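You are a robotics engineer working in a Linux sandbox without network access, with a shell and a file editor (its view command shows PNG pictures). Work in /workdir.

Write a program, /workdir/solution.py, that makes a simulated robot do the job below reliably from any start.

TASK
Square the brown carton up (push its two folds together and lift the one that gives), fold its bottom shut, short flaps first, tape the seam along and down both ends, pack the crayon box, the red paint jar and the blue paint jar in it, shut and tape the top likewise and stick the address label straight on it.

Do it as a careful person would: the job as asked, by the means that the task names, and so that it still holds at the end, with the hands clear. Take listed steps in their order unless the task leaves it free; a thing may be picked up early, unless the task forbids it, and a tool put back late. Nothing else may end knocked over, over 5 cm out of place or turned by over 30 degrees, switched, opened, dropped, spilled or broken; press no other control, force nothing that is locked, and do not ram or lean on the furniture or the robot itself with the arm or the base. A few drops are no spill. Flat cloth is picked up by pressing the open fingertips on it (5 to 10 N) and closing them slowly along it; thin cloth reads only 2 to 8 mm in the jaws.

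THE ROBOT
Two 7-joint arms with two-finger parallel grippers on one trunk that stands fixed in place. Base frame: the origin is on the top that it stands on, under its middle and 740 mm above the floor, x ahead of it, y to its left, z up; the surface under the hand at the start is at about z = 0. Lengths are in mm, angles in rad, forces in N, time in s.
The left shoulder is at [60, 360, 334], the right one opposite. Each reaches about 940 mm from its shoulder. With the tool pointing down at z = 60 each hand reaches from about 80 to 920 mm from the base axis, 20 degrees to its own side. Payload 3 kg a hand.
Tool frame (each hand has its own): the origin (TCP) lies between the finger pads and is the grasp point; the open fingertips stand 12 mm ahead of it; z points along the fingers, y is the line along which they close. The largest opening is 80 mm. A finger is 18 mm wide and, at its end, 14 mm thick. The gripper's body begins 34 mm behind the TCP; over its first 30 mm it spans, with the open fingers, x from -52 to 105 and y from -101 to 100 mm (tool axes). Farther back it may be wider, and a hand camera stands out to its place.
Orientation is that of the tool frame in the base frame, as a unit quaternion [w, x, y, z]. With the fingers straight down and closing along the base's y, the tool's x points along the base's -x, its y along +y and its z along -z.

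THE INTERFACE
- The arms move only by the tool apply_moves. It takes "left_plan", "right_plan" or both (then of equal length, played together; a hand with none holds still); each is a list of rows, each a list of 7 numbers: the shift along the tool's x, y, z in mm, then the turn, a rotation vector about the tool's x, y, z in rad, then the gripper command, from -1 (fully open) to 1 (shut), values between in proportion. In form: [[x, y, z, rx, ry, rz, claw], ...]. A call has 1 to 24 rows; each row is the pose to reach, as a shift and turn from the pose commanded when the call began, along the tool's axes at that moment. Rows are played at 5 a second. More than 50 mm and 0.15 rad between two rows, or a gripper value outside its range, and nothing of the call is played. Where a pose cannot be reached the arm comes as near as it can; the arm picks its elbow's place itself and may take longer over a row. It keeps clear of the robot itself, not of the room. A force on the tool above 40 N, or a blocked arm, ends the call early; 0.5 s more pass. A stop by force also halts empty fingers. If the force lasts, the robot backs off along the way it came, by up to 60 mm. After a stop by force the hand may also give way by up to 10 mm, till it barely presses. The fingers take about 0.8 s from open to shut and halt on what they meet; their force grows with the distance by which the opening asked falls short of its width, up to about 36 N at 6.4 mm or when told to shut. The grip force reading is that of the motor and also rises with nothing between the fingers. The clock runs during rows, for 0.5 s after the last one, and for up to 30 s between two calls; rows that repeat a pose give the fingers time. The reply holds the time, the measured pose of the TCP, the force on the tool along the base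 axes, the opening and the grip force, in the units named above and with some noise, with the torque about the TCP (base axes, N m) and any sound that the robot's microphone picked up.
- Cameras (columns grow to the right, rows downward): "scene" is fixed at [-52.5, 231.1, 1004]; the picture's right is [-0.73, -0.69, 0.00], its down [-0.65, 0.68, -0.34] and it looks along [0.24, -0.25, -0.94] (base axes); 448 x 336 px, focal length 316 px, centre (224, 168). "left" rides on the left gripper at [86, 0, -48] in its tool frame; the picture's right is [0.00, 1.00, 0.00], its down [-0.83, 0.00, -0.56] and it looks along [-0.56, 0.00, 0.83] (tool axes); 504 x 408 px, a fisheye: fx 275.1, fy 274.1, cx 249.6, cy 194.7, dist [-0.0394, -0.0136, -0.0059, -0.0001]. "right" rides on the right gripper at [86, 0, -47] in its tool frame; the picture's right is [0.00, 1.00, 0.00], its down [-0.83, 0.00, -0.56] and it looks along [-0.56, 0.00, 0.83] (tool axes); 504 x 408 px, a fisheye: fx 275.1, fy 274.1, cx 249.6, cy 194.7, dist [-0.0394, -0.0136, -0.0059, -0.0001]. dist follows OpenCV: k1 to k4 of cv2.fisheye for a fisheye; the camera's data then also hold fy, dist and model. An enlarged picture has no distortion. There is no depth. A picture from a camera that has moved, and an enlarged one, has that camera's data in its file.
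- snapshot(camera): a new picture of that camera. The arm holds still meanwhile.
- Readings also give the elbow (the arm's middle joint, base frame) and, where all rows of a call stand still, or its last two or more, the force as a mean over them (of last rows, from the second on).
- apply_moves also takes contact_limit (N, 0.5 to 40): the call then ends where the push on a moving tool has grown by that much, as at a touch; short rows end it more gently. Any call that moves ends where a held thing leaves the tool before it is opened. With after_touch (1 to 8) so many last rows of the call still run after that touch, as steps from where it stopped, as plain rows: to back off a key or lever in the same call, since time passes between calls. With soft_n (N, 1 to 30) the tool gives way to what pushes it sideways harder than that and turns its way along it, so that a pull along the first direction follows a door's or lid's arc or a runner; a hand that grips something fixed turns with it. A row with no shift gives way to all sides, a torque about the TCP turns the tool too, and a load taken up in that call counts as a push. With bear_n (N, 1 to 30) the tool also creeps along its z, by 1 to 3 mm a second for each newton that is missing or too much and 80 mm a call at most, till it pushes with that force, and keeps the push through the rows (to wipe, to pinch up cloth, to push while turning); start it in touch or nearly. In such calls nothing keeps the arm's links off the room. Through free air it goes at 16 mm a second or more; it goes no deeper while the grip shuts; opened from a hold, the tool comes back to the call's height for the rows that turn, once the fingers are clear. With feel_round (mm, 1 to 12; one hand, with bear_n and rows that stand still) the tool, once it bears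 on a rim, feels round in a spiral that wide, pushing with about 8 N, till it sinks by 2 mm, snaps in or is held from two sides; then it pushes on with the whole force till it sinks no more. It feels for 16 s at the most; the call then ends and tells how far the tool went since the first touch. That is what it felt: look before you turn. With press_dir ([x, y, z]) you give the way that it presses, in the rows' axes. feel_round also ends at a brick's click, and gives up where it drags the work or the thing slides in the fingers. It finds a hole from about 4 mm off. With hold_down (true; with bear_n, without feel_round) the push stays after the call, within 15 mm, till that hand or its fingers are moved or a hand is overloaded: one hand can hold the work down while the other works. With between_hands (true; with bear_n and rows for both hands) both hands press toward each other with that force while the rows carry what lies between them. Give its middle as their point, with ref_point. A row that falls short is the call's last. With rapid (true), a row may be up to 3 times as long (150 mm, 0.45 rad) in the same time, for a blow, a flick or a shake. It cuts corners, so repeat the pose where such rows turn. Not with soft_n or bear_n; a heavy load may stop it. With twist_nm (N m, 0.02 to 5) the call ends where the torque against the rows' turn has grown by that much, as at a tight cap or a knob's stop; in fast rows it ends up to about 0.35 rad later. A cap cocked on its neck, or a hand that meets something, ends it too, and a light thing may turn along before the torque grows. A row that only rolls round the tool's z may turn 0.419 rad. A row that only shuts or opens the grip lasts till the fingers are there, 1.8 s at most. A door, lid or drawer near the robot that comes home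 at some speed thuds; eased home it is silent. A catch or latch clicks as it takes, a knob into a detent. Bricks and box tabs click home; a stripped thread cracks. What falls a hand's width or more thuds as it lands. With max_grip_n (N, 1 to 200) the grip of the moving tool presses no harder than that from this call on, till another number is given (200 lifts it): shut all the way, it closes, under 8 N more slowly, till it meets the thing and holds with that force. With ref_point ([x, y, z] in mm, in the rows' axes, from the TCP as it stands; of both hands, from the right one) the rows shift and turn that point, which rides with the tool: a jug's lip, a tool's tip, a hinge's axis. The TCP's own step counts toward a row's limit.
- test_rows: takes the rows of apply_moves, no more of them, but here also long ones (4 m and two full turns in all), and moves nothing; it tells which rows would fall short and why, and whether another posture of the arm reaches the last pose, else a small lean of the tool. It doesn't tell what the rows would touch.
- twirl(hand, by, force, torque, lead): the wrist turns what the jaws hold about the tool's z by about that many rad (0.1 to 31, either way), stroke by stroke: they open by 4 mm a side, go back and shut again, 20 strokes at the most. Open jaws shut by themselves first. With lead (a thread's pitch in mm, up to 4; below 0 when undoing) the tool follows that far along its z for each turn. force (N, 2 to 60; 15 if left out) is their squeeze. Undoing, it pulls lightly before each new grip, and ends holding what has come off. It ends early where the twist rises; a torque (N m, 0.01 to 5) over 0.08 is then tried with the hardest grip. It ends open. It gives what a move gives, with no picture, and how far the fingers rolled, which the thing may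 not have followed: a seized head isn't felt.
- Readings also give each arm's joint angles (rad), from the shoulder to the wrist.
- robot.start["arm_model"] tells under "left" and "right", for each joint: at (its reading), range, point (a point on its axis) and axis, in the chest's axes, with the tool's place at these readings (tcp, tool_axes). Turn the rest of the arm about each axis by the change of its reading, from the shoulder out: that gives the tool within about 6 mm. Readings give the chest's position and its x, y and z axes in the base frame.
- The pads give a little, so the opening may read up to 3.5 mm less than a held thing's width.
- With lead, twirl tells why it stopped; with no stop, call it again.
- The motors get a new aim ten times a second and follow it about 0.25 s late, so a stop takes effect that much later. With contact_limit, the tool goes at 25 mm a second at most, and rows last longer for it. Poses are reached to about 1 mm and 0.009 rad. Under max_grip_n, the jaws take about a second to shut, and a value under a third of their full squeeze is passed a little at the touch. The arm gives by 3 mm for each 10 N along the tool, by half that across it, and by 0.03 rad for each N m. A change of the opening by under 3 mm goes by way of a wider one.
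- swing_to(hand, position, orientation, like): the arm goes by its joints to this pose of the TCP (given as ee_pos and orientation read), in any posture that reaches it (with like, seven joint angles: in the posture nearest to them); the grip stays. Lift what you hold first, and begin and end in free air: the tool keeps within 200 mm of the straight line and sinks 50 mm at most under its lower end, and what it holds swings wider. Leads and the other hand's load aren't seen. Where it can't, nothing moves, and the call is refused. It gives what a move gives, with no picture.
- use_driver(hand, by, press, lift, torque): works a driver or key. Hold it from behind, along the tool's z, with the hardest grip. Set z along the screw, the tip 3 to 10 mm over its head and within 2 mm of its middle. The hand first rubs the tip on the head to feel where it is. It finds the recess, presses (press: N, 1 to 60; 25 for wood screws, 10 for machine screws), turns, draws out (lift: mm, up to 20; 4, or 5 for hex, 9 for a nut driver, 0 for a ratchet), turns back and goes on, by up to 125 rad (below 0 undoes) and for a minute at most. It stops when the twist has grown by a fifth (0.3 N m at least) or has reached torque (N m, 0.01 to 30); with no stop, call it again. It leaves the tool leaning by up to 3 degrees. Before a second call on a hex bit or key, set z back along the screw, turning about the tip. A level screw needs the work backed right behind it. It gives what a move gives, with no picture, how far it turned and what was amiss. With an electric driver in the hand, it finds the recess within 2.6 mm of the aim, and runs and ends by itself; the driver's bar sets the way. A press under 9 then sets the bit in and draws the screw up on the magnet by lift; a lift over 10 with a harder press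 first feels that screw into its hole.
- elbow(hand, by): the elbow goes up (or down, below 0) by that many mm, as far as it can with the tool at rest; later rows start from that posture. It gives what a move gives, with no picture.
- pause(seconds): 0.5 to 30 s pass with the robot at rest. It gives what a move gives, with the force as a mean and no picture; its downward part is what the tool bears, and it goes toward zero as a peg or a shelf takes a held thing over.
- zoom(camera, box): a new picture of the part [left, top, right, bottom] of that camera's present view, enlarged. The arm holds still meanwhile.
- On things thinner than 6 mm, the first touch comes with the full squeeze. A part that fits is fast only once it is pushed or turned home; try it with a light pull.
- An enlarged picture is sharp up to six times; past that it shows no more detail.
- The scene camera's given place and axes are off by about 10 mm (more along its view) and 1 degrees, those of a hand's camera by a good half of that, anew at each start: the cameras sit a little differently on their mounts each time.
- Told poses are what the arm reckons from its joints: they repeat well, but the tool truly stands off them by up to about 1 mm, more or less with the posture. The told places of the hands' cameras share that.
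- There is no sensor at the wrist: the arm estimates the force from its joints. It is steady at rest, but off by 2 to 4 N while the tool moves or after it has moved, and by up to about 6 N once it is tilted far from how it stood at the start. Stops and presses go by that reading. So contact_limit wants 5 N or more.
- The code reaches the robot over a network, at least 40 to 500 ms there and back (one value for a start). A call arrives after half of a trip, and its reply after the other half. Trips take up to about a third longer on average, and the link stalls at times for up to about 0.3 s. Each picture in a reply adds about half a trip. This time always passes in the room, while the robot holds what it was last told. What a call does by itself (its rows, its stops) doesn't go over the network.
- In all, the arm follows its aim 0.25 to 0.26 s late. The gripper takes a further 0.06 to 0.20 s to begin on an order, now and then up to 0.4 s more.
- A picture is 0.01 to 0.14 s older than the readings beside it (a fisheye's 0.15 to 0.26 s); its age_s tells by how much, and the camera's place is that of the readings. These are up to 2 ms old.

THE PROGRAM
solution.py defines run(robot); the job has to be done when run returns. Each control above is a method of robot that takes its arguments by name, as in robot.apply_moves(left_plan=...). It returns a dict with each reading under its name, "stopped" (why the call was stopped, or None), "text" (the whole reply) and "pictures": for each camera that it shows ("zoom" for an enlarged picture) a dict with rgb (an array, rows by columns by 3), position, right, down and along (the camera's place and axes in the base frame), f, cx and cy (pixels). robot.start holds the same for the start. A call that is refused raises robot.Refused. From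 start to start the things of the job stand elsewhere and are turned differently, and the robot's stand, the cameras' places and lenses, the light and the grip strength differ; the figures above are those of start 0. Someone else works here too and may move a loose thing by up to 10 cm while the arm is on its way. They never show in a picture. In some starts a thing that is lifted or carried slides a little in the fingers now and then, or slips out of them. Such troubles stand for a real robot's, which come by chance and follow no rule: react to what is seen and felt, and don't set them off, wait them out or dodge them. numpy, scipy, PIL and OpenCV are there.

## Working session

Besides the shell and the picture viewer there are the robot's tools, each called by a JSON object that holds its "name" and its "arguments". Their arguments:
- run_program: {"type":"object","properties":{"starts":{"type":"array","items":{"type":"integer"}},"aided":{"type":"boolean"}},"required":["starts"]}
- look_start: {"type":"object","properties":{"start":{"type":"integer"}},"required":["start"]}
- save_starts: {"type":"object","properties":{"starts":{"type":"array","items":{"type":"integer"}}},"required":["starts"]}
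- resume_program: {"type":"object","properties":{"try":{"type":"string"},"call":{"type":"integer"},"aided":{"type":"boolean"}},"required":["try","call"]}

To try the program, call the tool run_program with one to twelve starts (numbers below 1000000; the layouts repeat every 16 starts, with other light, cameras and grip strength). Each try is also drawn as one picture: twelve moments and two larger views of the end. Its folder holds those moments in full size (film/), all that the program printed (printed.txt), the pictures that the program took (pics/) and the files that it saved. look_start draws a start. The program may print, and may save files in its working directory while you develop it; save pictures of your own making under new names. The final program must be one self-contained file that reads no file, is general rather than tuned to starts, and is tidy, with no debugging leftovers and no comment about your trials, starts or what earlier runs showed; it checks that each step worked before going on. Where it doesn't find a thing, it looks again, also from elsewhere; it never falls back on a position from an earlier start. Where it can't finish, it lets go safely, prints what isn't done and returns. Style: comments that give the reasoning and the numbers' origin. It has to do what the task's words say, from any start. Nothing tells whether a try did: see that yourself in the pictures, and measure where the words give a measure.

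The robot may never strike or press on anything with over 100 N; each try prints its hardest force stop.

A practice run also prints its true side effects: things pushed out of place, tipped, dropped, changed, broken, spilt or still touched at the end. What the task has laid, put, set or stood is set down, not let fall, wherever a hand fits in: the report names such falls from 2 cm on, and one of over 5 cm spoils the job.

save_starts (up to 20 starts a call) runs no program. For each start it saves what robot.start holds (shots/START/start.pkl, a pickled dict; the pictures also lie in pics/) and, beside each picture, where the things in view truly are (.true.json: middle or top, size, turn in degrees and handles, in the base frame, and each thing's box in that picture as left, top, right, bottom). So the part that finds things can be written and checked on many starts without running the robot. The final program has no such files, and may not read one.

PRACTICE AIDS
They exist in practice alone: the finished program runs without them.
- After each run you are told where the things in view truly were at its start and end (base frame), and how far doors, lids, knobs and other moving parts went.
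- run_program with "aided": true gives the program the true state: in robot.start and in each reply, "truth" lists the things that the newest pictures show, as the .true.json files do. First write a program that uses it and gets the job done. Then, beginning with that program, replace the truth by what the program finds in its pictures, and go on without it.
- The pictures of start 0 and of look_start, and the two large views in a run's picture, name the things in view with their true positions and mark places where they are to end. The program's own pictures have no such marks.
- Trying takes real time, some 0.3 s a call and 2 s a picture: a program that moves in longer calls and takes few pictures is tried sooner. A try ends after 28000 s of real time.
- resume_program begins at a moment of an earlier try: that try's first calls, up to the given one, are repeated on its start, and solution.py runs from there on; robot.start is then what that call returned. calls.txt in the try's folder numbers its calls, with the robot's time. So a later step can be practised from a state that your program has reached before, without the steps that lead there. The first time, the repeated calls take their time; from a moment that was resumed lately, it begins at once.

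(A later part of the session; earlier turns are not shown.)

```bash
cd /workdir && cat src/h_tape.py src/i_job.py; cat lg.py; ls runs | tail -12
```

```text
# ------------------------------------------------------------------ taping

GUN_GRIP = pose((-42, -19, 31), turn(Y, -30 * DEG) @ axes(-Z, x=X))     # next to the gun's centre of mass
GUN_BALLS = np.array([(x, -19, 29, 18) for x in (-140, -110, -80)]
                     + [(*(vec(*HUB, 28) + 30 * level(k * np.pi / 3)), 34) for k in range(6)]
                     + [(105, -30, 28, 28), (137, -45, 15, 19), (137, -45, 40, 19)])
HANDLE = 22.0                                   # its width in the jaws
GUN_ASIDE = flat_pose(250, -550, 10 * DEG)      # within easy reach, out of the carton's way

# The roller's way: along the seam and above the top (mm), and how far the gun's nose points down
# (degrees). Tape sticks only where the roller, 11 mm in radius, presses with some 6 N, so the way
# runs as far inside the carton as the arm gives at that force: 6.5 mm on the walls, 3.5 on the
# top. It rounds the corners in the air, where the roller would catch. The gun turns as it goes, so
# that only the roller touches; turned back at the end, its blade meets the wall and cuts.
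TO_NEAR_WALL = [(-170, -20, 50), (-120, -34, 50)]
NEAR_WALL = [(-108, -34, 50), (-108, -3, 50)]
NEAR_CORNER = [(-112, 8, 50), (-109, 16, 55), (-99, 17, 72)]
TOP_BEGIN = [(-93, 8, 76), (-68, 8, 85), (-40, 8, 88)]
TOP_REST = [(0, 7, 120), (60, 6, 130), (98, 6, 130), (110, 8, 130), (118, 6, 142), (120, -8, 155)]
FAR_WALL = [(108, -8, 155), (108, -42, 155)]
CUT = [(109, -42, 140), (110, -42, 134), (112, -42, 130), (113, -42, 127), (114, -42, 124), (115, -42, 120)]
AWAY = [(135, -35, 130), (170, -10, 140), (170, 60, 130)]


def carried(balls, grip):
    """Spheres of a thing's frame, in the frame of the tool that holds it at `grip`."""
    return np.column_stack([at(inv(grip), balls[:, :3]), balls[:, 3]])


def closing_path(camera):
    """From the middle of the top: the open hand comes down astride the two long flaps, which stand
    half open, and shuts as it sinks, so that each finger stays 60 mm from its flap's crease."""
    R = turn(Y, 15 * DEG) @ axes(-Z, x=camera * X)
    path = []
    for a in vec(45, 55, 65, 75, 85, 90) * DEG:
        inward, up = 60 * np.sin(a) - 4 * np.cos(a), 60 * np.cos(a) + 4 * np.sin(a) - 2
        path.append((placed(R, (9 * camera, 0, TIP), (60, 0, up)), 2 * (70 - inward)))
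    first, (last, shut) = path[0][0], path[-1]
    return [(moved(first, Z * 90), 80), (first, 80)] + path + [(moved(last, -Z * 6), shut)]


class TapeWork(CartonWork):
    """Tapes the carton's upper seam: the right hand leads the gun, the left holds the carton."""

    def __init__(self, robot):
        super().__init__(robot)
        self.gun, self.gun_home, self.hub_at_grasp = tape_gun(), None, None

    def top(self, T=None):
        return (self.carton.T if T is None else T) @ pose(Z * (self.carton.height + SHUT))

    def within_reach(self, T):
        """The pose beside T at which the gun can be held. The middle of the hand, which reaches
        101 mm to either side, must stay 208 mm from the axis of the arm's foot."""
        def shortfall(U):
            return max(0, 208 - norm((at(U @ GUN_GRIP, -65 * Z) - self.arm["right"].chain.shoulder)[:2]))
        return min((T @ pose(Y * side * d) for d in range(0, 25, 4) for side in (-1, 1)), key=shortfall)

    def gun_paths(self, T):
        """Near the arm's foot the hand has to come in from farther out."""
        G = self.within_reach(T) @ GUN_GRIP
        return [[moved(G, d), moved(G, Z * 45), G] for d in ((60, -60, 100), (100, -30, 100), (30, -100, 100))]

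    def hub_in_hand(self):
        """Where the held gun's hub is seen, in the tool frame; None if it is far from its place."""
        arm, view = self.arm["right"], self.view("right")
        view.robot = []
        hub = Thing("hub", [RED], [Post(HUB, 36, 53.9, 54.1)], T=arm.T @ inv(GUN_GRIP))
        T, support = fit(hub, [view], [], 12, 0, hub.T[:3, [2, 0, 1]])      # the jaws leave it two ways to slide
        log("hub", support, (inv(hub.T) @ T)[:3, 3]); dev_held(self, "right")  #DEV
        if MOCK: return np.zeros(3)  #DEV
        return at(inv(arm.T) @ T, (*HUB, 54)) if support > 0.45 else None

    def gun_has_slid(self):
        hub = self.hub_in_hand()
        return hub is None or self.hub_at_grasp is None or norm(hub - self.hub_at_grasp) > 5

    def take_gun(self):
        """If the gun lies too near the arm's foot, the inner finger draws it out as the jaws shut."""
        self.grip("right", 80)
        path = self.reach_for(self.gun, "right", self.gun_paths, least=-8, fingers=False)
        if self.gun_home is None:
            self.gun_home = self.gun.T
        self.move("right", *path[1:], speed=70)
        self.follow(right=[(path[-1], opening) for opening in np.linspace(80, HANDLE, 10)])
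        self.gun.T = path[-1] @ inv(GUN_GRIP)
        self.take("right", self.gun, HANDLE, carried(GUN_BALLS, GUN_GRIP))
        self.hub_at_grasp = self.hub_in_hand()
        self.move("right", *path[1::-1], speed=70)

    def put_gun(self, place):
        if not self.arm["right"].held:
            self.take_gun()
        paths = self.gun_paths(moved(place, Z * 1.5))       # the gun sags by that much in the grip
        path = paths[self.travel("right", *paths, least=-8, fingers=False, load=NO_LOAD)]
        self.move("right", path[1], speed=70)
        self.follow(right=path[2:], speed=40, contact_limit=15)
        self.let_go("right", 46, self.within_reach(place))
        self.move("right", *path[1::-1])
        self.find(self.gun, ["right"])

    def return_gun(self):
        self.put_gun(self.gun_home)
        off, askew = gap(self.gun.T, self.gun_home)
        if off > 36 or askew > 15 * DEG:
            raise Failed("the tape gun does not lie where it was found")

    def lay_tape(self):
        """Lay one strip; tells whether it was heard to unroll all the way and to be cut."""
        arm, roller = self.arm["right"], at(inv(GUN_GRIP), ROLLER)

        def poses(way, offset=(0, 0, 0)):
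            return [self.top() @ placed(turn(Y, a * DEG) @ axes(Y, x=X), ROLLER, vec(s, 0, z) + offset) @ GUN_GRIP
                    for s, z, a in way]

        def press(way, inward, depth):
            """Begin a way, and give the offset to it at which the arm gives by `depth`. A weak grip
            gives as well: the handle pries the jaws open, by 1 mm for some 5 mm at the roller."""
            offset = np.zeros(3)
            for _ in range(5):
                self.move("right", *poses(way[:1], offset), speed=30)
                give = (at(arm.aim, roller) - at(arm.T, roller)) @ self.carton.T[:3, :3] @ inward
                missing = depth - give - 5 * max(0, arm.width - unloaded)
                log("press", way[0], offset, missing, arm.force @ self.carton.T[:3, :3], arm.width)  #DEV
                if MOCK: return offset  #DEV
                if abs(missing) < 1.4:
                    break
                offset = offset + inward * np.clip(0.8 * missing, -4, 3)
            return offset

        def roll(way, offset):
            self.heard = []
            self.move("right", *poses(way, offset), speed=40)
            log("rolled", way[-1], at(inv(self.top()) @ arm.T, roller), arm.force @ self.carton.T[:3, :3], self.heard)  #DEV
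            return "rip" in self.heard

        def closing(T):
            return [[(self.top(T) @ P, opening) for P, opening in closing_path(camera)] for camera in (1, -1)]

        def at_edge(lean):
            edge = self.top() @ placed(down(-np.pi / 2, lean * DEG), (9, 0, TIP), (10, -65, 0))
            return [moved(edge, Z * 30), moved(edge, -Z * 4)]

        first, second = TO_NEAR_WALL + NEAR_WALL + NEAR_CORNER + TOP_BEGIN, TOP_REST + FAR_WALL + CUT + AWAY
        beside = {"skip": [self.carton], "other": False, "least": -6}
        self.park("left")
        if arm.held:
            self.put_gun(GUN_ASIDE)     # to take it anew after a mishap
        self.take_gun()
        self.grip("left", 80)
        self.travel("right", poses(first + second), **beside)
        holding = self.reach_for(self.carton, "left", closing, extra=[self.swept("right", poses(first))], **beside)
        self.move("left", *holding[:2], speed=90)
        self.move("left", *holding[2:], speed=40)
        log("holding", self.arm["left"].force)  #DEV
        if self.gun_has_slid():
            raise Failed("the tape gun slid in the fingers")
        unloaded = arm.width
        self.move("right", *poses(TO_NEAR_WALL), speed=70)
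        sound = [roll(NEAR_WALL + NEAR_CORNER, press(NEAR_WALL, X, 6.5))]
        offset = press(TOP_BEGIN, -Z, 3.5)
        sound.append(roll(TOP_BEGIN, offset))
        # This much tape holds the flaps, so the left hand can clear the seam and hold the top's edge.
        self.carton.reshape(long=90)
        edges, beside["extra"] = [at_edge(lean) for lean in (34, 29, 24)], [self.swept("right", poses(second))]
        ways = self.choices("left", edges, **beside)
        holding = edges[ways[0].number if ways else -1]
        self.move("left", moved(self.arm["left"].aim, Z * 30), (holding[0], 70))
        self.travel("left", holding, **beside)
        self.move("left", holding[1], speed=30)
        log("holding", self.arm["left"].force)  #DEV
        sound.append(roll(TOP_REST, offset))
        offset = press(FAR_WALL, -X, 6.5)
        sound.append(roll(FAR_WALL, offset))
        self.heard = []
        for P in poses(CUT, offset):
            if "snap" not in self.heard:
                self.move("right", P, speed=30)
        sound.append("snap" in self.heard)
        self.move("right", *poses(AWAY), speed=70)
        self.move("left", holding[0])
        log("sound", sound)  #DEV
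        return all(sound)

    def tape_shows(self):
        """Whether orange tape is seen all along the seam and down both ends: each hand looks at its
        own end, and compares the middle of the seam with the bare card to both sides."""
        views = [view for hand, end in END.items()
                 for view in self.look(hand, at(self.top(), (end * 230, 30, 190)), at(self.top(), (end * 70, 0, 0)))]
        if len(views) < 2 or not self.spot(self.carton, views, 30, 12):
            return False
        across, shares = vec(-48, -42, -12, 0, 12, 42, 48), []
        for view, end in zip(views, END.values()):
            dev_dump(f'tape{_CALLS[0]}_{end}', (view, self.top(), end))  #DEV
            wall = self.top() @ pose(end * HALF_LONG * X, turn(Y, np.pi / 2))
            for points in (grid(wall, np.arange(8, 37, 4), across), grid(self.top(), end * np.arange(0, 97, 4), across)):
                tint = view.colour(points, view.logarithms()) @ ORANGE
                step = tint[2:5].mean(0) - np.median(tint[[0, 1, 5, 6]], 0)
                shares.append(np.mean(step > 0.25))
                log("tape", end, step.round(1).tolist())  #DEV
        if MOCK: return True  #DEV
        return min(shares) > 0.8

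    def tape(self, put_away):
        """Glare can hide tape from the camera, so a strip that sounded right is trusted as well."""
        sounded = self.lay_tape()
        self.insist(put_away)
        if not (self.tape_shows() or sounded):
            raise Failed("the tape did not stick all along the seam")

# ------------------------------------------------------------------ packing, the label, and the whole job

# Where the cameras first look from, at what, and how they are turned. The views overlap and are
# turned differently, as calibrate needs.
STATIONS = {"left": [((380, 230, 360), (300, 150, 0), 90), ((330, 120, 420), (380, -40, 0), 200),
                     ((280, 20, 380), (240, 0, 0), 150), ((295, 210, 345), (150, 140, 0), 60)],
            "right": [((300, -250, 400), (180, -260, 0), 90), ((320, -430, 420), (380, -330, 0), 20),
                      ((330, -560, 380), (200, -500, 0), 120), ((380, -600, 380), (330, -560, 0), 170)]}
LEAFLET_ASIDE = flat_pose(515, -835, -90 * DEG)     # the table is bare at its far right
FLOOR = 8.0                                         # of the carton: two layers of card

# How an item is held and stowed. The hand is too long for the carton, so it goes in rolled toward
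# one end and leaning over one side, and stands the item on its lower edge. The short flaps will
# sweep through both ends of the carton: the low box may lie there, the jars must keep to the middle.
#   width, height: the item's; pinch: where the fingertips come, in the item's frame;
#   turns: how the hand may stand to it; slot: its middle's pose in the carton just before it is let go.
Stowage = collections.namedtuple("Stowage", "width height pinch turns slot")
BOX_STOWAGE = Stowage(52, 22, (0, 30, 9), (0, 180), pose((-32, 5, 36), turn(Y, 22 * DEG) @ turn(X, 10 * DEG)))
JAR_STOWAGES = [Stowage(48, 40, (0, 3, 23), range(0, 360, 45),
                        pose((12, 29 * side, 39.5), turn(Z, (90 - 61 * side) * DEG) @ turn(Y, -12 * side * DEG)))
                for side in (1, -1)]

LABEL_BALLS = np.array([(x, y, -2, 12) for x in (-35, 0, 35) for y in (-22, 0, 22)], float)
PINCH = -33.0       # the fingertips' x on the label: the less of its glue they touch, the better


def label_grip(pitch, swing, x=PINCH, z=0.0):
    """The tool in the label's frame: one finger above, one below. The wrist can't point level, so
    the fingers point down by `pitch` degrees; `swing` turns them about their closing line."""
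    return placed(turn(Y, pitch * DEG) @ turn(Z, swing * DEG) @ axes(X, x=Y), (0, 0, TIP), (x, 0, z))


class Job(TapeWork):

    def __init__(self, robot):
        super().__init__(robot)
        self.leaflet, self.board, self.label = leaflet(), goods_board(), label()
        self.feeder = Thing("label feeder", [], [FEEDER])
        self.items = dict(zip([crayon_box(), jar("red paint jar", RED), jar("blue paint jar", BLUE)],
                              [BOX_STOWAGE] + JAR_STOWAGES))
        self.leaflet_home = None

    def survey(self):
        """Calibrate both hand cameras and find everything, each thing in its part of the table.
        Till then the arms stay above the height of whatever may stand there."""
        self.things = []
        self.unseen = [Block((430, -450, 0), (722, 110, 275)), Block((-100, -700, 0), (722, 400, 130))]
        self.follow(**{h: [moved(arm.aim, Z * max(0, 350 - arm.aim[2, 3]))] for h, arm in self.arm.items()})
        views = {hand: self.calibrate(hand, STATIONS[hand]) for hand in ("right", "left")}

        def locate(thing, hands, x, y, z, yaw, reach, spin):
            thing.T = flat_pose(x, y, yaw * DEG, z)
            if not self.spot(thing, [view for hand in hands for view in views[hand]], reach, spin):
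                self.search(thing, hands, reach + 60, min(spin + 30, 90))
            self.things.append(thing)

        locate(self.leaflet, ["right", "left"], 510, -165, 0, -90, 150, 30)
        locate(self.carton, ["right", "left"], 150, -200, 0, -90, 180, 50)
        locate(self.gun, ["right"], 170, -540, 0, 10, 160, 60)
        locate(self.label, ["left"], 30, 160, 75, 0, 110, 50)
        for item in self.items:
            locate(item, ["left"], 310, 120, BOARD_TOP, 0, 230, 90)
        locate(self.board, ["left"], *np.mean([item.T[:2, 3] for item in self.items], 0), 0, 0, 80, 90)
        self.feeder.T = self.label.T
        self.things.append(self.feeder)
        self.unseen = []
        self.park("left")

    # -------------------------------------------------------------- the leaflet

    def move_leaflet(self, goal):
        """Pinch the leaflet's upper edge and carry it just above the table. The hand first stops in
        front of that edge, from where its camera sees the face."""
        def way_in(camera):
            edge, R = LEAFLET_FACE @ pose((0, 1, 293)), turn(Y, -35 * camera * DEG) @ axes(-Z, x=camera * X)
            return [edge @ pose(R=turn(X, a * DEG) @ R) @ pose(-Z * d) for a, d in ((45, 110), (12, 45), (0, 0))]

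        def paths(T):
            return [[T @ P for P in way_in(c)] + [goal @ P for P in way_in(c)[::-1]] for c in (1, -1)]

        self.grip("right", 50)
        path = self.reach_for(self.leaflet, "right", paths, least=-8)
        if self.leaflet_home is None:
            self.leaflet_home = self.leaflet.T
        self.move("right", *path[1:3], speed=90)
        self.take("right", self.leaflet, 3.5)
        self.follow(right=[moved(path[2], Z * 4), moved(path[3], Z * 4), path[3]])
        short = self.arm["right"].aim @ inv(path[3])        # of the goal, if the arm was stopped
        self.let_go("right", 50, short @ goal)
        self.move("right", *[short @ P for P in path[4:]])
        self.find(self.leaflet, ["right"])
        off, askew = gap(self.leaflet.T, goal)
        if off > 25 or askew > 12 * DEG:
            raise Failed("the leaflet did not stay where it was put")

    def return_leaflet(self):
        self.park("left")
        self.move_leaflet(self.leaflet_home)

    def clear_place(self):
        """Take the carton toward the robot, off the leaflet's place."""
        home = leaflet()
        home.T = self.leaflet_home
        self.things.append(home)
        places = [min((flat_pose(x, y, a * DEG) for x in range(340, 229, -10)), key=lambda T: self.crowding([T]))
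                  for y in (-130, -160, -100, -190, -70) for a in (100, 115)]
        places = [T for T in places if home.distance(at(T @ inv(self.carton.T), self.carton.edges(12)[0])).min() > 10]
        self.things.remove(home)
        self.carry(self.best_place(places, self.carton.marked, lambda T: [(self.carton.T, T)]))

    # -------------------------------------------------------------- packing

    def is_packed(self, item):
        return (np.abs(at(inv(self.carton.T), item.T[:3, 3])[:2]) < (HALF_LONG - 20, HALF_WIDE - 20)).all()

    def pack(self, item):
        how = self.items[item]
        grip = placed(turn(X, 22 * DEG) @ axes(-Z, x=Y), (0, 0, TIP), how.pinch)
        balls = np.array([(0, y, 26, 26) for y in (-how.pinch[1], how.pinch[1])], float)

        def stowing(T):
            end = T @ how.slot @ pose(-Z * how.height / 2) @ grip
            return [[moved(end, Z * 150), moved(end, Z * 60), end]]

        def picking(T):
            grips = [T @ pose(R=turn(Z, a * DEG)) @ grip for a in how.turns]
            return [[moved(G, Z * 90), G, moved(G, Z * 70)] + stowing(self.carton.T)[0] for G in grips]

        if self.arm["left"].held:
            self.travel("left", *stowing(self.carton.T), skip=[self.carton], least=-8)
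        elif not self.is_packed(item):
            self.grip("left", 72)
            path = self.reach_for(item, "left", picking, skip=[item, self.board, self.carton], least=-3)
            self.move("left", *path[:2], speed=80)
            self.take("left", item, how.width, carried(balls, grip))
            self.move("left", path[2], speed=100)
            self.move("left", moved(between(path[2], path[3], 0.4), Z * 0.6 * (path[3] - path[2])[2, 3]), path[3])
        if self.arm["left"].held:
            if not self.find(self.carton, ["left"]):
                self.travel("left", *stowing(self.carton.T), skip=[self.carton], least=-8)
            dev_held(self, "left")  #DEV
            above, inside, end = stowing(self.carton.T)[0]
            self.move("left", above, inside)
            self.touch("left", -Z * 66, speed=20)
            resting = self.carton.T @ how.slot
            self.let_go("left", how.width + 8, flat_pose(*resting[:2, 3], yaw_of(resting), FLOOR))
            self.move("left", above, speed=100)
            self.find(item, ["left"])
        log("item at", at(inv(self.carton.T), item.T[:3, 3]))  #DEV
        if not self.is_packed(item):
            raise Failed(f"the {item.name} is not in the carton")
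        self.things.remove(item)

    # -------------------------------------------------------------- the label

    def stick_label(self):
        """Peel the label off its feeder and stick it on the near long flap, along the seam."""
        peel = ((-75, 60), (-55, 0), (PINCH, 0), (-31, 15), (-22, 40), (-5, 70), (20, 110))
        # Its free end is set on the carton first; then it is bent down as the hand sinks.
        lay = ((-10, 95), (-10, 62), (-20, 50), (-25.5, 40), (-29, 30), (-30.5, 24))
        withdraw = ((-39, 30), (-65, 34), (-105, 70))
        holds = list(itertools.product((38, 44), (25, 10, -10)))

        def place(T):
            return self.top(T) @ flat_pose(0, HALF_WIDE / 2, np.pi)

        def finger(x, z, y=0):
            return place(self.carton.T) @ placed(down(0, 25 * DEG), (9, 0, TIP), (x, y, z))

        for hand in OTHER:
            self.grip(hand, 24)
        self.park("right")
        path = self.reach_for(self.label, "left", lambda T: [[T @ label_grip(*hold, *p) for p in peel] for hold in holds],
                              skip=[self.label, self.feeder])
        swing = min(holds, key=lambda hold: gap(self.label.T @ label_grip(*hold), path[2])[1])[1]
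        self.move("left", *path[:3], speed=50)
        self.take("left", self.label, 0.3, carried(LABEL_BALLS, label_grip(0, swing)))
        self.move("left", *path[3:], speed=40)
        dev_held(self, "left")  #DEV

        def laying(steps):
            return [place(self.carton.T) @ label_grip(45, swing, *p) for p in steps]

        self.travel("left", laying(((-60, 130),) + lay), load=NO_LOAD, least=-5, fingers=False)
        self.reach_for(self.carton, "right", lambda T: [[finger(110, 90), finger(30, 30), finger(30, 0)]])
        self.move("left", *laying(lay[:1]))
        dev_held(self, "left")  #DEV
        self.move("left", *laying(lay[1:]), speed=30)
        self.move("right", finger(30, 30), finger(30, 6), speed=80)
        self.move("right", finger(30, -3), speed=20)
        self.let_go("left", 12, place(self.carton.T))
        self.things.remove(self.label)
        self.move("left", *laying(withdraw[:2]), speed=20)
        self.move("left", *laying(withdraw[2:]))
        self.move("right", finger(30, 15))
        self.park("left")
        for x in (38, 12, -14, -40):
            self.move("right", *[finger(x, z, y) for y in (-8, 8) for z in (8, 2, -3, 8)], speed=50)
        self.move("right", finger(50, 80))
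        if not self.spot(self.label, [self.view("right")], 30, 20):
            raise Failed("the label is not seen on the carton")
        log("label", gap(self.label.T, place(self.carton.T)))  #DEV
        if gap(self.label.T, place(self.carton.T))[1] > 6 * DEG:
            raise Failed("the label sticks askew")

    # -------------------------------------------------------------- the order of the work

    def steps(self):
        """What there is to do: its name, the action and that action's arguments."""
        return [("find the things", self.survey),
                ("move the leaflet aside", self.move_leaflet, LEAFLET_ASIDE),
                ("square the carton", self.square),
                ("stand it bottom up", self.stand_bottom_up),
                ("fold the bottom shut", self.shut_flaps, 156, 3),
                ("tape the bottom", self.tape, lambda: self.put_gun(GUN_ASIDE)),
                ("turn the carton over", self.turn_over),
                ("spread the top flaps", self.spread_flaps),
                *[(f"pack the {item.name}", self.pack, item) for item in self.items],
                ("fold the top shut", self.shut_flaps, 160, 15),
                ("bring the carton to the taping place", self.bring_to_taping),
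                ("tape the top and put the gun back", self.tape, self.return_gun),
                ("stick the label on", self.stick_label),
                ("take the carton off the leaflet's place", self.clear_place),
                ("put the leaflet back", self.return_leaflet)]

    def set_down(self, hand):
        """Lower what the hand holds till it rests, over bare table if it can get there, and let go."""
        arm = self.arm[hand]
        lying = arm.held.T @ arm.held_at
        spots = [pose((x, y, lying[2, 3] - arm.held.T[2, 3]), lying[:3, :3])
                 for x in (300, 420, 540) for y in END[hand] * vec(60, 200, 480)]
        with contextlib.suppress(Failed):
            self.travel(hand, *[[moved(T, Z * 100), moved(T, Z * 30)] for T in spots])
        self.touch(hand, -Z * arm.aim[2, 3], speed=25)
        self.let_go(hand, 80, arm.T @ inv(arm.held_at))

    def clear_hands(self):
        for hand, arm in self.arm.items():
            with contextlib.suppress(Failed):
                if arm.held:
                    self.set_down(hand)
                self.rise(hand)
                self.park(hand)


def run(robot):
    job = Job(robot)
    steps = job.steps()
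    try:
        while steps:
            job.insist(*steps[0][1:])
            steps.pop(0)
        print("The carton is packed, taped and labelled.")
    except (Failed, robot.Refused) as why:
        print(f"Stopped, as {why}. Not done: {'; '.join(step[0] for step in steps)}.")
    job.clear_hands()
import sys,re,glob
# lg.py RUNPREFIX [level]: compact log; level 0 = only oddities
lv=int(sys.argv[2]) if len(sys.argv)>2 else 0
lo,hi=(int(sys.argv[3]),int(sys.argv[4])) if len(sys.argv)>4 else (0,9999)
for d in sorted(glob.glob(f'runs/{sys.argv[1]}' + ('' if 'start' in sys.argv[1] else '*'))):
    print('==',d); prev=None; step=''; n=0
    for l in open(d+'/log.txt').read().splitlines():
        if l.startswith('  ') and lv<2: continue
        m=re.match(r'\s*#(\d+) (.*)',l)
        if m: n=int(m[1])
        if not lo<=n<=hi or 'head pan' in l or 'hardest press' in l or 'TEXT taken' in l: continue
        b=m[2] if m else l
        if b.startswith('STEP'):
            step=b.split()[1]
            if not lv: continue
        if not lv:
            if b.startswith('spot'):
                sup=float(re.search(r'sup (\S+)',b)[1]); e=re.search(r'ERR \[(\S+) (\S+)\] (\S+)',b); mv=float(re.search(r'moved (\S+)',b)[1])
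                if sup>0.68 and (mv<12 or step in '0 1 18'.split()) and (not e or abs(float(e[1]))+abs(float(e[2]))<4.5 and (abs(float(e[3]))<2.5 or 'jar' in b)): continue
            elif re.match(r'calibrated|take|table|edges|span|squeeze|holding|press|rolled|held|tape (left|right)|TEXT heard: (rip|snap)|STATE|fold.*None|item at',b) and not 'thud' in b: continue
            elif b.startswith('rows') and b.endswith('touch') : continue
            elif b.startswith('swing') and b.endswith('None') and float(b.split()[-2])<0.35: continue
            elif b.startswith('place') and b.endswith(' 6'): continue
            elif b.startswith('choices') and re.search(r'\((\d+) ',b): continue
        b=re.sub(r' (\w+ [BT]=-?0\b|\w+ wall=(89|90|91))','',b); b=b.replace(' tilt 0','').replace('stopped in ','')
        if b!=prev: print(f'{n} s{step}',b[:230 if 'CRASH' not in b else 600])
        prev=b
054_start28
054_start29
055_start14
055_start16
055_start17
055_start20
055_start22
055_start25
055_start26
055_start29
055_start3
055_start31
```

```bash
cd /workdir && sed -n 28,62p src/c_motion.py; cat src/dev.py; python3 lg.py 055_start14 0 | cut -c1-200
```

```text
        tips = [(0, s * (half + y), z, r) for s in (-1, 1)
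                for y, z, r in ((7, 3, 10), (10, -12, 11), (17, -27, 13))]
        return np.vstack([HAND_BALLS] + [tips] * fingers + [self.load if load is None else load])

    def as_obstacle(self, track=None):
        """The room that the arm takes now, or all along a track of postures."""
        centres, radii = self.chain.balls(self.q if track is None else track, self.on_tool(self.width))
        return Balls(centres.reshape(-1, 3), np.tile(radii, len(centres)))


def poses_of(path):
    return [step[0] if isinstance(step, tuple) else step for step in path]


class Motion:
    """Moves both arms among the known obstacles."""

    def __init__(self, robot):
        self.robot = robot
        self.arm = {hand: Arm(hand, robot.start) for hand in OTHER}
        self.heard = []
        self.random = np.random.default_rng(0)
        self.things, self.unseen, self.fallen = [], [], None
        # Where the arms may not go: the wall behind the table, the wall to its right, the shelf
        # over it, and the unseen room above and behind the robot.
        far = 3000
        self.room = [Block((735, -far, 0), (far, far, far)), Block((-far, -far, 0), (far, -1070, far)),
                     Block((450, -far, 712), (far, far, far)), Block((-far, -far, 980), (far, far, far)),
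                     Block((-far, -far, 0), (-400, far, far))]
        # The robot's own fixed parts: the camera mast (it leans back by 1 in 4), its foot and
        # bracket, and the arms' feet.
        heights = np.arange(100, 1150, 35.0)
        mast = np.column_stack([np.maximum(25 - heights / 4, -165), 0 * heights, heights])
        self.frame = [Balls(mast, np.where(heights > 850, 100.0, 24.0)), Post((0, 0), 50, 0, 90),
                      Block((-150, -32, 75), (72, 32, 112))]
import pickle, json, os, time, traceback
np.set_printoptions(precision=2, suppress=True, linewidth=200)
_LOG = open('log.txt', 'a') if '/runs/' in os.getcwd() else None
_CALLS = [0]
def _fmt(x):
    if isinstance(x, np.ndarray):
        return '[' + ' '.join(_fmt(v) for v in x) + ']'
    if isinstance(x, (float, np.floating)):
        return f'{x:.1f}' if abs(x) >= 10 else f'{x:.2f}'
    if isinstance(x, (list, tuple)): return '(' + ' '.join(_fmt(v) for v in x) + ')'
    return str(x).split('; the commanded')[0].replace('the force on the tool changed by as much as was asked','touch')
def log(*a, level=1):
    s = f'#{_CALLS[0]} ' + ' '.join(_fmt(x) for x in a)
    if _LOG: _LOG.write(('  ' if level > 1 else '') + s + '\n'); _LOG.flush()
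    elif level < 2: print(s)
class Spy:
    """dev wrapper: counts calls, keeps truth, logs sounds"""
    def __init__(s, robot):
        s._r = robot; s.start = robot.start; s.Refused = robot.Refused; s.truth = {}
        s._take(robot.start)
    def _take(s, r):
        jars = []
        for t in r.get('truth') or []:
            t = dict(t); t.pop('box', None); t['call'] = _CALLS[0]
            if t['name'] == 'paint jar': jars.append(t)
            s.truth[t['name']] = t
        if jars: s.truth['jars'] = jars
    def __getattr__(s, n):
        f = getattr(s._r, n)
        def g(**k):
            r = f(**k)
            if n != 'test_rows': _CALLS[0] += 1
            s._take(r)
            for line in r.get('text', '').split('\n'):
                if line and n != 'test_rows' and not line.startswith(('t:', 'stopped', 'stops so far', 'left_', 'right_', 'chest', 'left joints', 'right joints', 'pictures', 'head pan', 'hardest press')): log('TEXT', line[:300], level=2 if n in ('zoom', 'snapshot') else 1)
            return r
        return g
MOCK = False
Tint = collections.namedtuple("Tint", "weights contrast")
import sys, types
TRUE = {'carton': 'brown carton', 'leaflet': 'carton leaflet', 'tape gun': 'red tape gun', 'label': 'address label', 'goods board': 'goods board', 'crayon box': 'crayon box'}
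def dev_dump(name, obj):
    if not _LOG: return
    g = globals(); mod = types.ModuleType('lib'); mod.__dict__.update({k: v for k, v in g.items() if not k.startswith('__')}); sys.modules['lib'] = mod
    for v in list(g.values()):
        if isinstance(v, type) and v.__name__ in ('Block', 'Post', 'Balls', 'Thing', 'Carton', 'View', 'Tint', 'Stowage'): v.__module__ = 'lib'
    try: pickle.dump(obj, open(name + '.pkl', 'wb'))
    except Exception as e: log('dump failed', e)
def dev_truth(m, thing, T):
    tr = m.robot.truth
    if 'jar' in thing.name:
        return min(tr.get('jars', []), key=lambda t: norm(t['centre'] - T[:3, 3]), default=None)
    return tr.get(TRUE[thing.name])
def dev_spot(m, thing, views, reach, spin, T, support):
    t = dev_truth(m, thing, T); flat = thing.name == 'carton' and thing.shape['walls'] < 10
    if MOCK:
        T = thing.T
        if m.feeder.T is None:
            if 'jar' in thing.name and 'jars' in m.robot.truth: t = m.robot.truth['jars'][-('red' in thing.name)]
            if t: T = flat_pose(*t['centre'][:2], (t['yaw'] + 90 * (thing.name in ('label', 'crayon box'))) * DEG, T[2, 3]) @ pose(X * 70 * flat)
        return T, 1.0
    err = ''
    if t and t['call'] >= _CALLS[0] - 3 or t and m.feeder.T is None:
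        e = at(inv(T), t['centre']) + X * 70 * flat
        if thing.name == 'carton' and not flat:
            tr = m.robot.truth; t = dict(t)
            for a, b in (('', ' back wall'), (' left wall', ' right wall')):
                a, b = tr.get('brown carton' + a), tr.get('brown carton' + b)
                if a and b and min(a['call'], b['call']) >= _CALLS[0] - 3: t['mid'] = (vec(*a['centre']) + b['centre']) / 2
            t['now'] = {n[13:]: v['now'] for n, v in tr.items() if n.startswith('brown carton') and 'now' in v}
        if 'mid' in t: e = at(inv(T), t['mid'])
        elif thing.name == 'carton' and not flat:
            e[0] -= 70 * np.cos(thing.shape['walls'] * DEG)
            if abs(e[1]) > 40: e[1] -= (2 + 70 * np.sin(thing.shape['walls'] * DEG)) * np.sign(e[1])
        err = ('ERR', e[:2], wrap(t['yaw'] - yaw_of(T) / DEG, 90), 'z', t['centre'][2], 'tilt', t['tilt'])
    log('spot', thing.name, reach, 'sup', float(support), T[:2, 3], yaw_of(T) / DEG, 'moved', gap(T, thing.T)[0], *err)
    if m.feeder.T is not None or support < 0.7:
        dev_dump(f'spot{_CALLS[0]}_{thing.name[:3]}{reach}', (thing, views, [o for o in m.things if o is not thing], reach, spin, T, t if err else None))
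    if LENIENT and (norm(err[1]) < 8 if err else support > 0.2): support = 1.0
    return T, support
LENIENT = False
def dev_state(m):
    if not m.robot.truth or MOCK: return
    r = m.robot.snapshot(camera='scene'); s = []
    for t in r.get('truth') or []:
        n = t['name']
        if n.startswith('brown carton') and 'now' in t: s.append(n[13:].replace(' flap', '').replace('bottom', 'B').replace('top', 'T') + f"={t['now']:.0f}")
    log('STATE', ' '.join(sorted(s)))
def dev_held(m, hand):
    if not m.robot.truth or MOCK: return
    a = m.arm[hand]; v = m.view(hand); T = a.T @ inv(a.held_at); t = dev_truth(m, a.held, T)
    if t and t['call'] == _CALLS[0]: log('held', a.held.name, at(inv(T), t['centre']), t['yaw'], t['tilt'], 'w', a.width)
    dev_dump(f'held{_CALLS[0]}', (a.held, v, T, t))
KEEP = 'things carton gun leaflet board label feeder items leaflet_home gun_home fix room'.split()
def dev_run(robot, first=0, last=99, state=None):
    job = Job(Spy(robot)) if not state else None
    if state:
        st = pickle.loads(state)
        robot.start.setdefault('pictures', {})
        spy = Spy(robot); spy.start = dict(robot.start, pictures={h: spy.snapshot(camera=h)['pictures'][h] for h in OTHER})
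        job = Job(spy); job.__dict__.update(st)
    t0 = time.time()
    try:
        for k, (name, *step) in list(enumerate(job.steps()))[first:last + 1]:
            log('STEP', k, name, 'clock', getattr(job, 'clock', 0), 'real', round(time.time() - t0), 'cpu', round(time.process_time()))
            dev_dump(f'step{k}', {n: getattr(job, n) for n in KEEP})
            job.insist(*step)
            if k == 0 and _LOG: json.dump(job.robot.truth, open('truth.json', 'w'))
        job.clear_hands()
        log('DONE', job.clock, 'real', round(time.time() - t0), 'cpu', round(time.process_time()))
        dev_dump(f'step{k + 1}', {n: getattr(job, n) for n in KEEP})
    except Exception:
        log('CRASH', ' > '.join(f'{f.name}:{f.line[:50]}' if k > 1 else '' for k, f in enumerate(traceback.extract_tb(sys.exc_info()[2]))), repr(sys.exc_info()[1]))
def dev_why(m, hand, track, skip=(), extra=(), other=True, **tool):
    arm = m.arm[hand]; P, r = arm.chain.balls(track, arm.on_tool(**tool)); out = {}
    out['self'] = (norm(P[:, 17:, None] - P[:, None, :8]) - r[17:, None] - r[:8]).min(2)
    P, r = P[:, 6:], r[6:]; out['table'] = P[..., 2] - r
    for n, group in (('frame', m.frame), ('room', m.room), ('extra', extra), ('other', [m.arm[OTHER[hand]].as_obstacle()] * other)):
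        for k, s in enumerate(group): out[n + str(k)] = s.distance(P) - r
    for t in m.things:
        if t not in skip: out[t.name] = t.distance(P) - r
    out['joint'] = 100 * np.minimum(track - arm.chain.low, arm.chain.high - track)
    n = min(out, key=lambda n: out[n].min())
    return f'{n}@{tuple(map(int, np.unravel_index(out[n].argmin(), out[n].shape)))}/{len(track)}'
== runs/055_start14
44 s1 spot leaflet 16 sup 0.73 [512.2 -840.4] -89.9 moved 6.10 ERR [-4.45 -0.24] -0.14 z 133.0
84 s3 walls 71
97 s4 walls 86
104 s4 lie (1.22 1.19 0.95 1.11)
126 s5 hub 0.97 [-1.00 0.00 0.25]
142 s5 hub 0.97 [-0.75 -0.00 2.25]
148 s5 choices left 170 (-3 extra0@(0, 8)/3)
149 s5 choices left 57 (-2 extra0@(2, 11)/3)
153 s5 TEXT the left forearm leant on something, up to 18 N
154 s5 TEXT the left forearm leant on something, up to 23 N
161 s5 TEXT the left forearm leant on something, up to 38 N
161 s5 rows right t 400.6 [412.6 121.8 339.0] err [-8.12 9.62 -50.8] 0.16 F [-3.50 -0.80 -3.30] w 21.8 q [1.46 0.15 -0.25 2.12 -1.38 1.22 1.29] row 13 (right hand): the force on the tool passed its li
161 s5 FAILED a move was stopped (row 13 (right hand): the force on the tool passed its limit at 44 N (the readings are from after the stop) tape > lay_tape > move > move_both
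187 s5 hub 0.97 [-0.25 0.00 -0.00]
204 s5 hub 0.97 [-0.25 0.00 2.25]
225 s5 sound (True True True True True)
226 s5 swing right [344.7 106.6 287.7] q [1.35 0.01 -0.18 2.25 -0.82 0.90 0.98] off 0.52 None
255 s5 tape 1 (2.40 2.40 2.40 2.40 2.30 2.30 2.30 2.30)
255 s5 tape 1 (0.70 0.70 0.70 0.60 0.60 0.50 0.50 0.50 0.40 0.40 0.40 0.40 0.40 0.40 0.40 0.50 0.50 0.60 0.60 0.70 0.80 0.90 1.00 1.10 1.40)
255 s5 tape -1 (2.60 2.60 2.50 2.40 2.50 2.40 2.40 2.10)
255 s5 tape -1 (2.30 2.30 2.30 2.40 2.40 2.40 2.40 2.30 2.30 2.30 2.30 2.30 2.30 2.20 1.90 1.60 1.40 1.10 1.00 0.90 0.90 0.80 0.80 0.80 1.00)
340 s9 spot red paint jar 16 sup 0.98 [375.9 -221.4] 143.6 moved 13.6 ERR [2.74 -2.22] 13.4 z 25.0 tilt 6
349 s10 spot carton 16 sup 0.67 [418.5 -212.7] 114.5 moved 0.35 ERR [-0.19 -1.01] 0.51 z 50.0 tilt 90
372 s11 lie (1.67 1.37 1.69 1.83)
379 s11 spot carton 16 sup 0.84 [422.3 -219.7] 114.6 moved 4.24 ERR [3.19 1.56] 0.40 z 50.0 tilt 90
412 s13 hub 0.97 [-0.50 0.00 0.50]
428 s13 hub 0.97 [-0.25 0.00 2.00]
448 s13 sound (True True True True True)
455 s13 refused right [0.64 -0.49 -1.50 2.65 2.23 -0.23 -0.65] it found no way there; nothing moved
458 s13 refused right [0.20 -0.61 -1.17 2.69 1.97 -0.16 -0.35] it found no way there; nothing moved
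458 s13 refused right [0.19 -0.66 -1.12 2.72 1.83 -0.18 -0.19] it found no way there; nothing moved
458 s13 refused right [0.19 -0.67 -1.11 2.72 1.80 -0.19 -0.15] it found no way there; nothing moved
460 s13 refused right [-1.78 0.00 0.45 2.71 -1.41 -0.31 -1.78] it found no way there; nothing moved
480 s13 tape 1 (2.40 2.30 2.30 2.30 2.20 2.20 2.20 2.20)
480 s13 tape 1 (1.20 1.30 1.20 1.20 1.10 1.10 1.00 1.00 0.90 0.90 0.90 0.90 0.80 0.80 0.80 0.80 0.80 0.80 0.80 0.80 0.90 1.00 1.10 1.20 1.40)
480 s13 tape -1 (2.30 2.30 2.30 2.10 2.10 2.10 2.10 2.00)
480 s13 tape -1 (1.70 1.70 1.60 1.50 1.40 1.40 1.20 1.20 1.00 1.00 0.90 0.90 0.80 0.70 0.60 0.30 0.10 -0.00 -0.10 -0.20 -0.20 -0.30 -0.30 -0.30 -0.10)
485 s14 refused left [2.35 -1.24 0.09 2.46 -0.31 1.18 -0.74] it found no way there; nothing moved
493 s14 FAILED the jaws missed the label stick_label > take
501 s14 TEXT left hand out of reach, approached as far as the arm can: row 1 (row 1: the arm can't take that pose from this posture; short by 0.0 mm and 0.052 rad)
501 s14 FAILED the jaws missed the label stick_label > take
517 s14 CRASH  >  > stick_label:self.take("left", self.label, 0.3, carried(LABEL_B > take:raise Failed(f"the jaws missed the {thing.name}") Failed('the jaws missed the label')
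```

```bash
cd /workdir && sed -n 36,62p src/c_motion.py | head -5 >/dev/null; awk 'NR>=26 && NR<=50' src/c_motion.py; python3 lg.py 055_start14 2 142 162 | cut -c1-220;  python3 lg.py 055_start14 2 486 495 | cut -c1-220
```

```text
        """Spheres that ride on the tool. A finger is 14 mm thick at its end and 26 at its root."""
        half = (self.opening if opening is None else opening) / 2
        tips = [(0, s * (half + y), z, r) for s in (-1, 1)
                for y, z, r in ((7, 3, 10), (10, -12, 11), (17, -27, 13))]
        return np.vstack([HAND_BALLS] + [tips] * fingers + [self.load if load is None else load])

    def as_obstacle(self, track=None):
        """The room that the arm takes now, or all along a track of postures."""
        centres, radii = self.chain.balls(self.q if track is None else track, self.on_tool(self.width))
        return Balls(centres.reshape(-1, 3), np.tile(radii, len(centres)))


def poses_of(path):
    return [step[0] if isinstance(step, tuple) else step for step in path]


class Motion:
    """Moves both arms among the known obstacles."""

    def __init__(self, robot):
        self.robot = robot
        self.arm = {hand: Arm(hand, robot.start) for hand in OTHER}
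        self.heard = []
        self.random = np.random.default_rng(0)
        self.things, self.unseen, self.fallen = [], [], None
== runs/055_start14
142 s hub 0.97 [-0.75 -0.00 2.25]
143 s held tape gun [0.55 -2.01 28.8] 105.0 89 w 21.8
144 s rows right t 356.6 [502.2 -408.0 255.7] err [0.11 -0.61 0.38] 0.00 F [0.30 0.30 -0.70] w 21.8 q [1.09 -1.25 -1.78 2.60 -2.28 0.02 1.46] None
145 s TEXT heard: rip
145 s rows right t 357.7 [500.3 -398.0 255.7] err [0.07 -2.47 0.38] 0.02 F [3.40 -5.70 0.20] w 21.8 q [1.08 -1.29 -1.77 2.63 -2.31 0.08 1.47] None
145 s press (-108 -34 50) [0.00 0.00 0.00] 1.21 [-6.16 -2.48 0.20] 21.8
146 s TEXT heard: rip
146 s rows right t 362.3 [490.3 -331.8 350.8] err [0.04 0.09 0.02] 0.01 F [1.00 0.40 -0.70] w 21.8 q [0.96 -1.01 -1.22 2.76 -2.10 0.23 1.52] None
146 s rolled (-99 17 72) [-98.3 -0.39 17.3] [0.24 -1.05 -0.70] (rip)
147 s TEXT heard: rip
147 s rows right t 363.8 [487.3 -314.8 349.7] err [-0.22 -0.40 2.27] 0.02 F [-1.10 -1.80 5.50] w 21.8 q [0.98 -1.01 -1.17 2.78 -2.12 0.30 1.55] None
147 s press (-93 8 76) [0.00 0.00 0.00] -0.04 [-1.61 1.37 5.50] 21.8
148 s TEXT heard: rip, rip
148 s rows right t 367.1 [473.5 -226.1 362.5] err [-0.09 -0.69 3.21] 0.02 F [-1.00 -0.40 8.10] w 21.8 q [1.08 -0.89 -0.86 2.81 -2.00 0.56 1.64] None
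148 s rolled (-40 8 88) [-38.1 -0.90 11.8] [-0.24 1.05 8.10] (rip rip)
148 s choices left 170 (-3 extra0@(0, 8)/3)
149 s rows left t 371.4 [525.1 -127.8 214.8] err [-0.23 0.55 0.59] 0.00 F [-0.80 0.30 -1.20] w 70.3 q [0.53 0.74 0.25 1.30 0.22 1.45 -2.31] None
149 s choices left 57 (-2 extra0@(2, 11)/3)
150 s swing left [512.3 -25.5 261.2] q [0.13 0.65 0.72 1.45 -0.24 1.68 -1.90] off 0.01 None
151 s swing left [525.4 -128.4 214.1] q [-0.01 1.15 1.22 1.27 -0.57 1.54 -1.90] off 0.01 None
152 s rows left t 377.4 [526.0 -128.6 183.8] err [0.67 -0.25 3.59] 0.00 F [-1.20 1.30 8.10] w 70.3 q [-0.01 1.18 1.19 1.29 -0.58 1.50 -1.91] None
152 s holding [-1.20 1.30 8.10]
153 s TEXT the left forearm leant on something, up to 18 N
153 s TEXT heard: rip, rip, rip
153 s rows right t 382.8 [442.7 -41.8 348.8] err [-1.95 -1.17 5.56] 0.02 F [-7.40 -7.00 14.2] w 21.8 q [1.39 -0.30 -0.42 2.55 -1.60 1.07 1.48] None
154 s TEXT the left forearm leant on something, up to 23 N
154 s TEXT heard: rip, rip
154 s rows right t 388.3 [420.4 113.4 280.3] err [-0.22 0.56 0.14] 0.00 F [1.20 0.20 0.50] w 21.8 q [1.52 0.32 -0.32 2.07 -1.35 1.30 1.22] None
155 s rows right t 389.4 [419.3 121.2 267.5] err [0.00 -0.04 0.40] 0.01 F [1.10 3.40 -1.20] w 21.8 q [1.53 0.38 -0.31 2.04 -1.35 1.33 1.19] None
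155 s rolled (120 -8 155) [120.6 0.13 -8.56] [3.19 -1.61 -1.20] (rip rip rip rip rip)
156 s TEXT heard: rip
156 s rows right t 390.6 [419.5 112.0 268.1] err [-1.65 2.61 1.00] 0.02 F [0.20 6.30 -1.10] w 21.8 q [1.52 0.35 -0.31 2.08 -1.36 1.31 1.21] None
156 s press (108 -8 155) [0.00 0.00 0.00] 1.24 [6.19 -1.17 -1.10] 21.8
157 s TEXT heard: rip
157 s rows right t 392.5 [419.2 112.4 234.4] err [-1.95 3.01 1.30] 0.02 F [-2.60 6.60 0.60] w 21.8 q [1.51 0.41 -0.30 2.06 -1.36 1.29 1.26] None
157 s rolled (108 -42 155) [113.3 0.99 -43.6] [6.92 1.55 0.60] (rip)
158 s rows right t 394.8 [425.4 79.5 269.6] err [-0.66 1.40 0.52] 0.02 F [-0.50 6.00 -2.20] w 21.8 q [1.47 0.21 -0.32 2.22 -1.41 1.17 1.43] None
159 s rows right t 396.3 [428.1 64.8 281.9] err [-0.20 1.04 1.02] 0.01 F [-1.30 5.20 -4.00] w 21.8 q [1.46 0.13 -0.33 2.27 -1.43 1.12 1.49] None
160 s TEXT heard: snap
160 s rows right t 397.4 [429.3 55.3 288.0] err [-0.39 0.42 0.18] 0.01 F [-0.50 6.20 -2.20] w 21.8 q [1.44 0.07 -0.34 2.31 -1.46 1.08 1.54] None
161 s TEXT the left forearm leant on something, up to 38 N
161 s rows right t 400.6 [412.6 121.8 339.0] err [-8.12 9.62 -50.8] 0.16 F [-3.50 -0.80 -3.30] w 21.8 q [1.46 0.15 -0.25 2.12 -1.38 1.22 1.29] row 13 (right hand): the force on the tool passed its limit at 44 N (the read
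161 s FAILED a move was stopped (row 13 (right hand): the force on the tool passed its limit at 44 N (the readings are from after the stop) tape > lay_tape > move > move_both
162 s rows left t 402.7 [527.1 -127.3 284.2] err [1.77 1.05 3.99] 0.01 F [-0.50 -0.10 -1.70] w 70.3 q [0.01 1.06 1.23 1.19 -0.50 1.65 -1.89] None
162 s choices left 68 (36 room2@(0, 16)/1)
== runs/055_start14
486 s swing left [-40.2 72.9 427.6] q [1.43 -1.26 0.31 2.85 0.59 1.09 -0.79] off 0.01 None
487 s swing left [-113.9 100.4 380.9] q [1.75 -1.02 0.41 2.77 0.27 1.15 -0.19] off 0.01 None
488 s swing left [-109.0 119.5 255.8] q [1.93 -0.47 0.31 2.69 0.03 1.28 0.45] off 0.05 None
489 s swing left [-63.1 159.7 141.5] q [2.08 0.08 0.23 2.62 -0.26 1.41 1.15] off 0.13 None
490 s spot label 16 sup 0.93 [20.9 164.3] -0.33 moved 0.35 ERR [1.10 0.70] 0.33 z 75.0
491 s rows left t 1097.7 [-21.2 160.0 81.5] err [-0.21 0.69 -0.42] 0.00 F [-0.60 -0.90 0.90] w 24.1 q [2.09 0.22 0.11 2.69 -0.38 1.20 1.18] None
492 s rows left t 1099.2 [-22.8 159.4 87.5] err [-1.81 0.09 5.58] 0.02 F [-3.50 3.00 22.9] w 4.20 q [2.10 0.21 0.12 2.68 -0.37 1.23 1.19] None
492 s take label 4.20
493 s rows left t 1100.8 [-22.6 159.2 87.8] err [-1.61 -0.11 5.88] 0.02 F [-1.50 -0.30 1.40] w 24.1 q [2.10 0.21 0.12 2.68 -0.37 1.23 1.19] None
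493 s FAILED the jaws missed the label stick_label > take
494 s rows left t 1102.9 [-20.9 159.6 182.7] err [0.09 0.29 0.78] 0.00 F [-1.20 0.20 1.10] w 24.1 q [2.08 -0.11 0.16 2.71 -0.30 1.48 1.05] None
495 s rows left t 1103.8 [-20.9 159.5 182.4] err [0.09 0.19 0.48] 0.00 F [-1.00 0.10 1.00] w 24.1 q [2.08 -0.11 0.16 2.71 -0.30 1.48 1.05] None
495 s choices right 65 (36 room2@(0, 16)/1)
```

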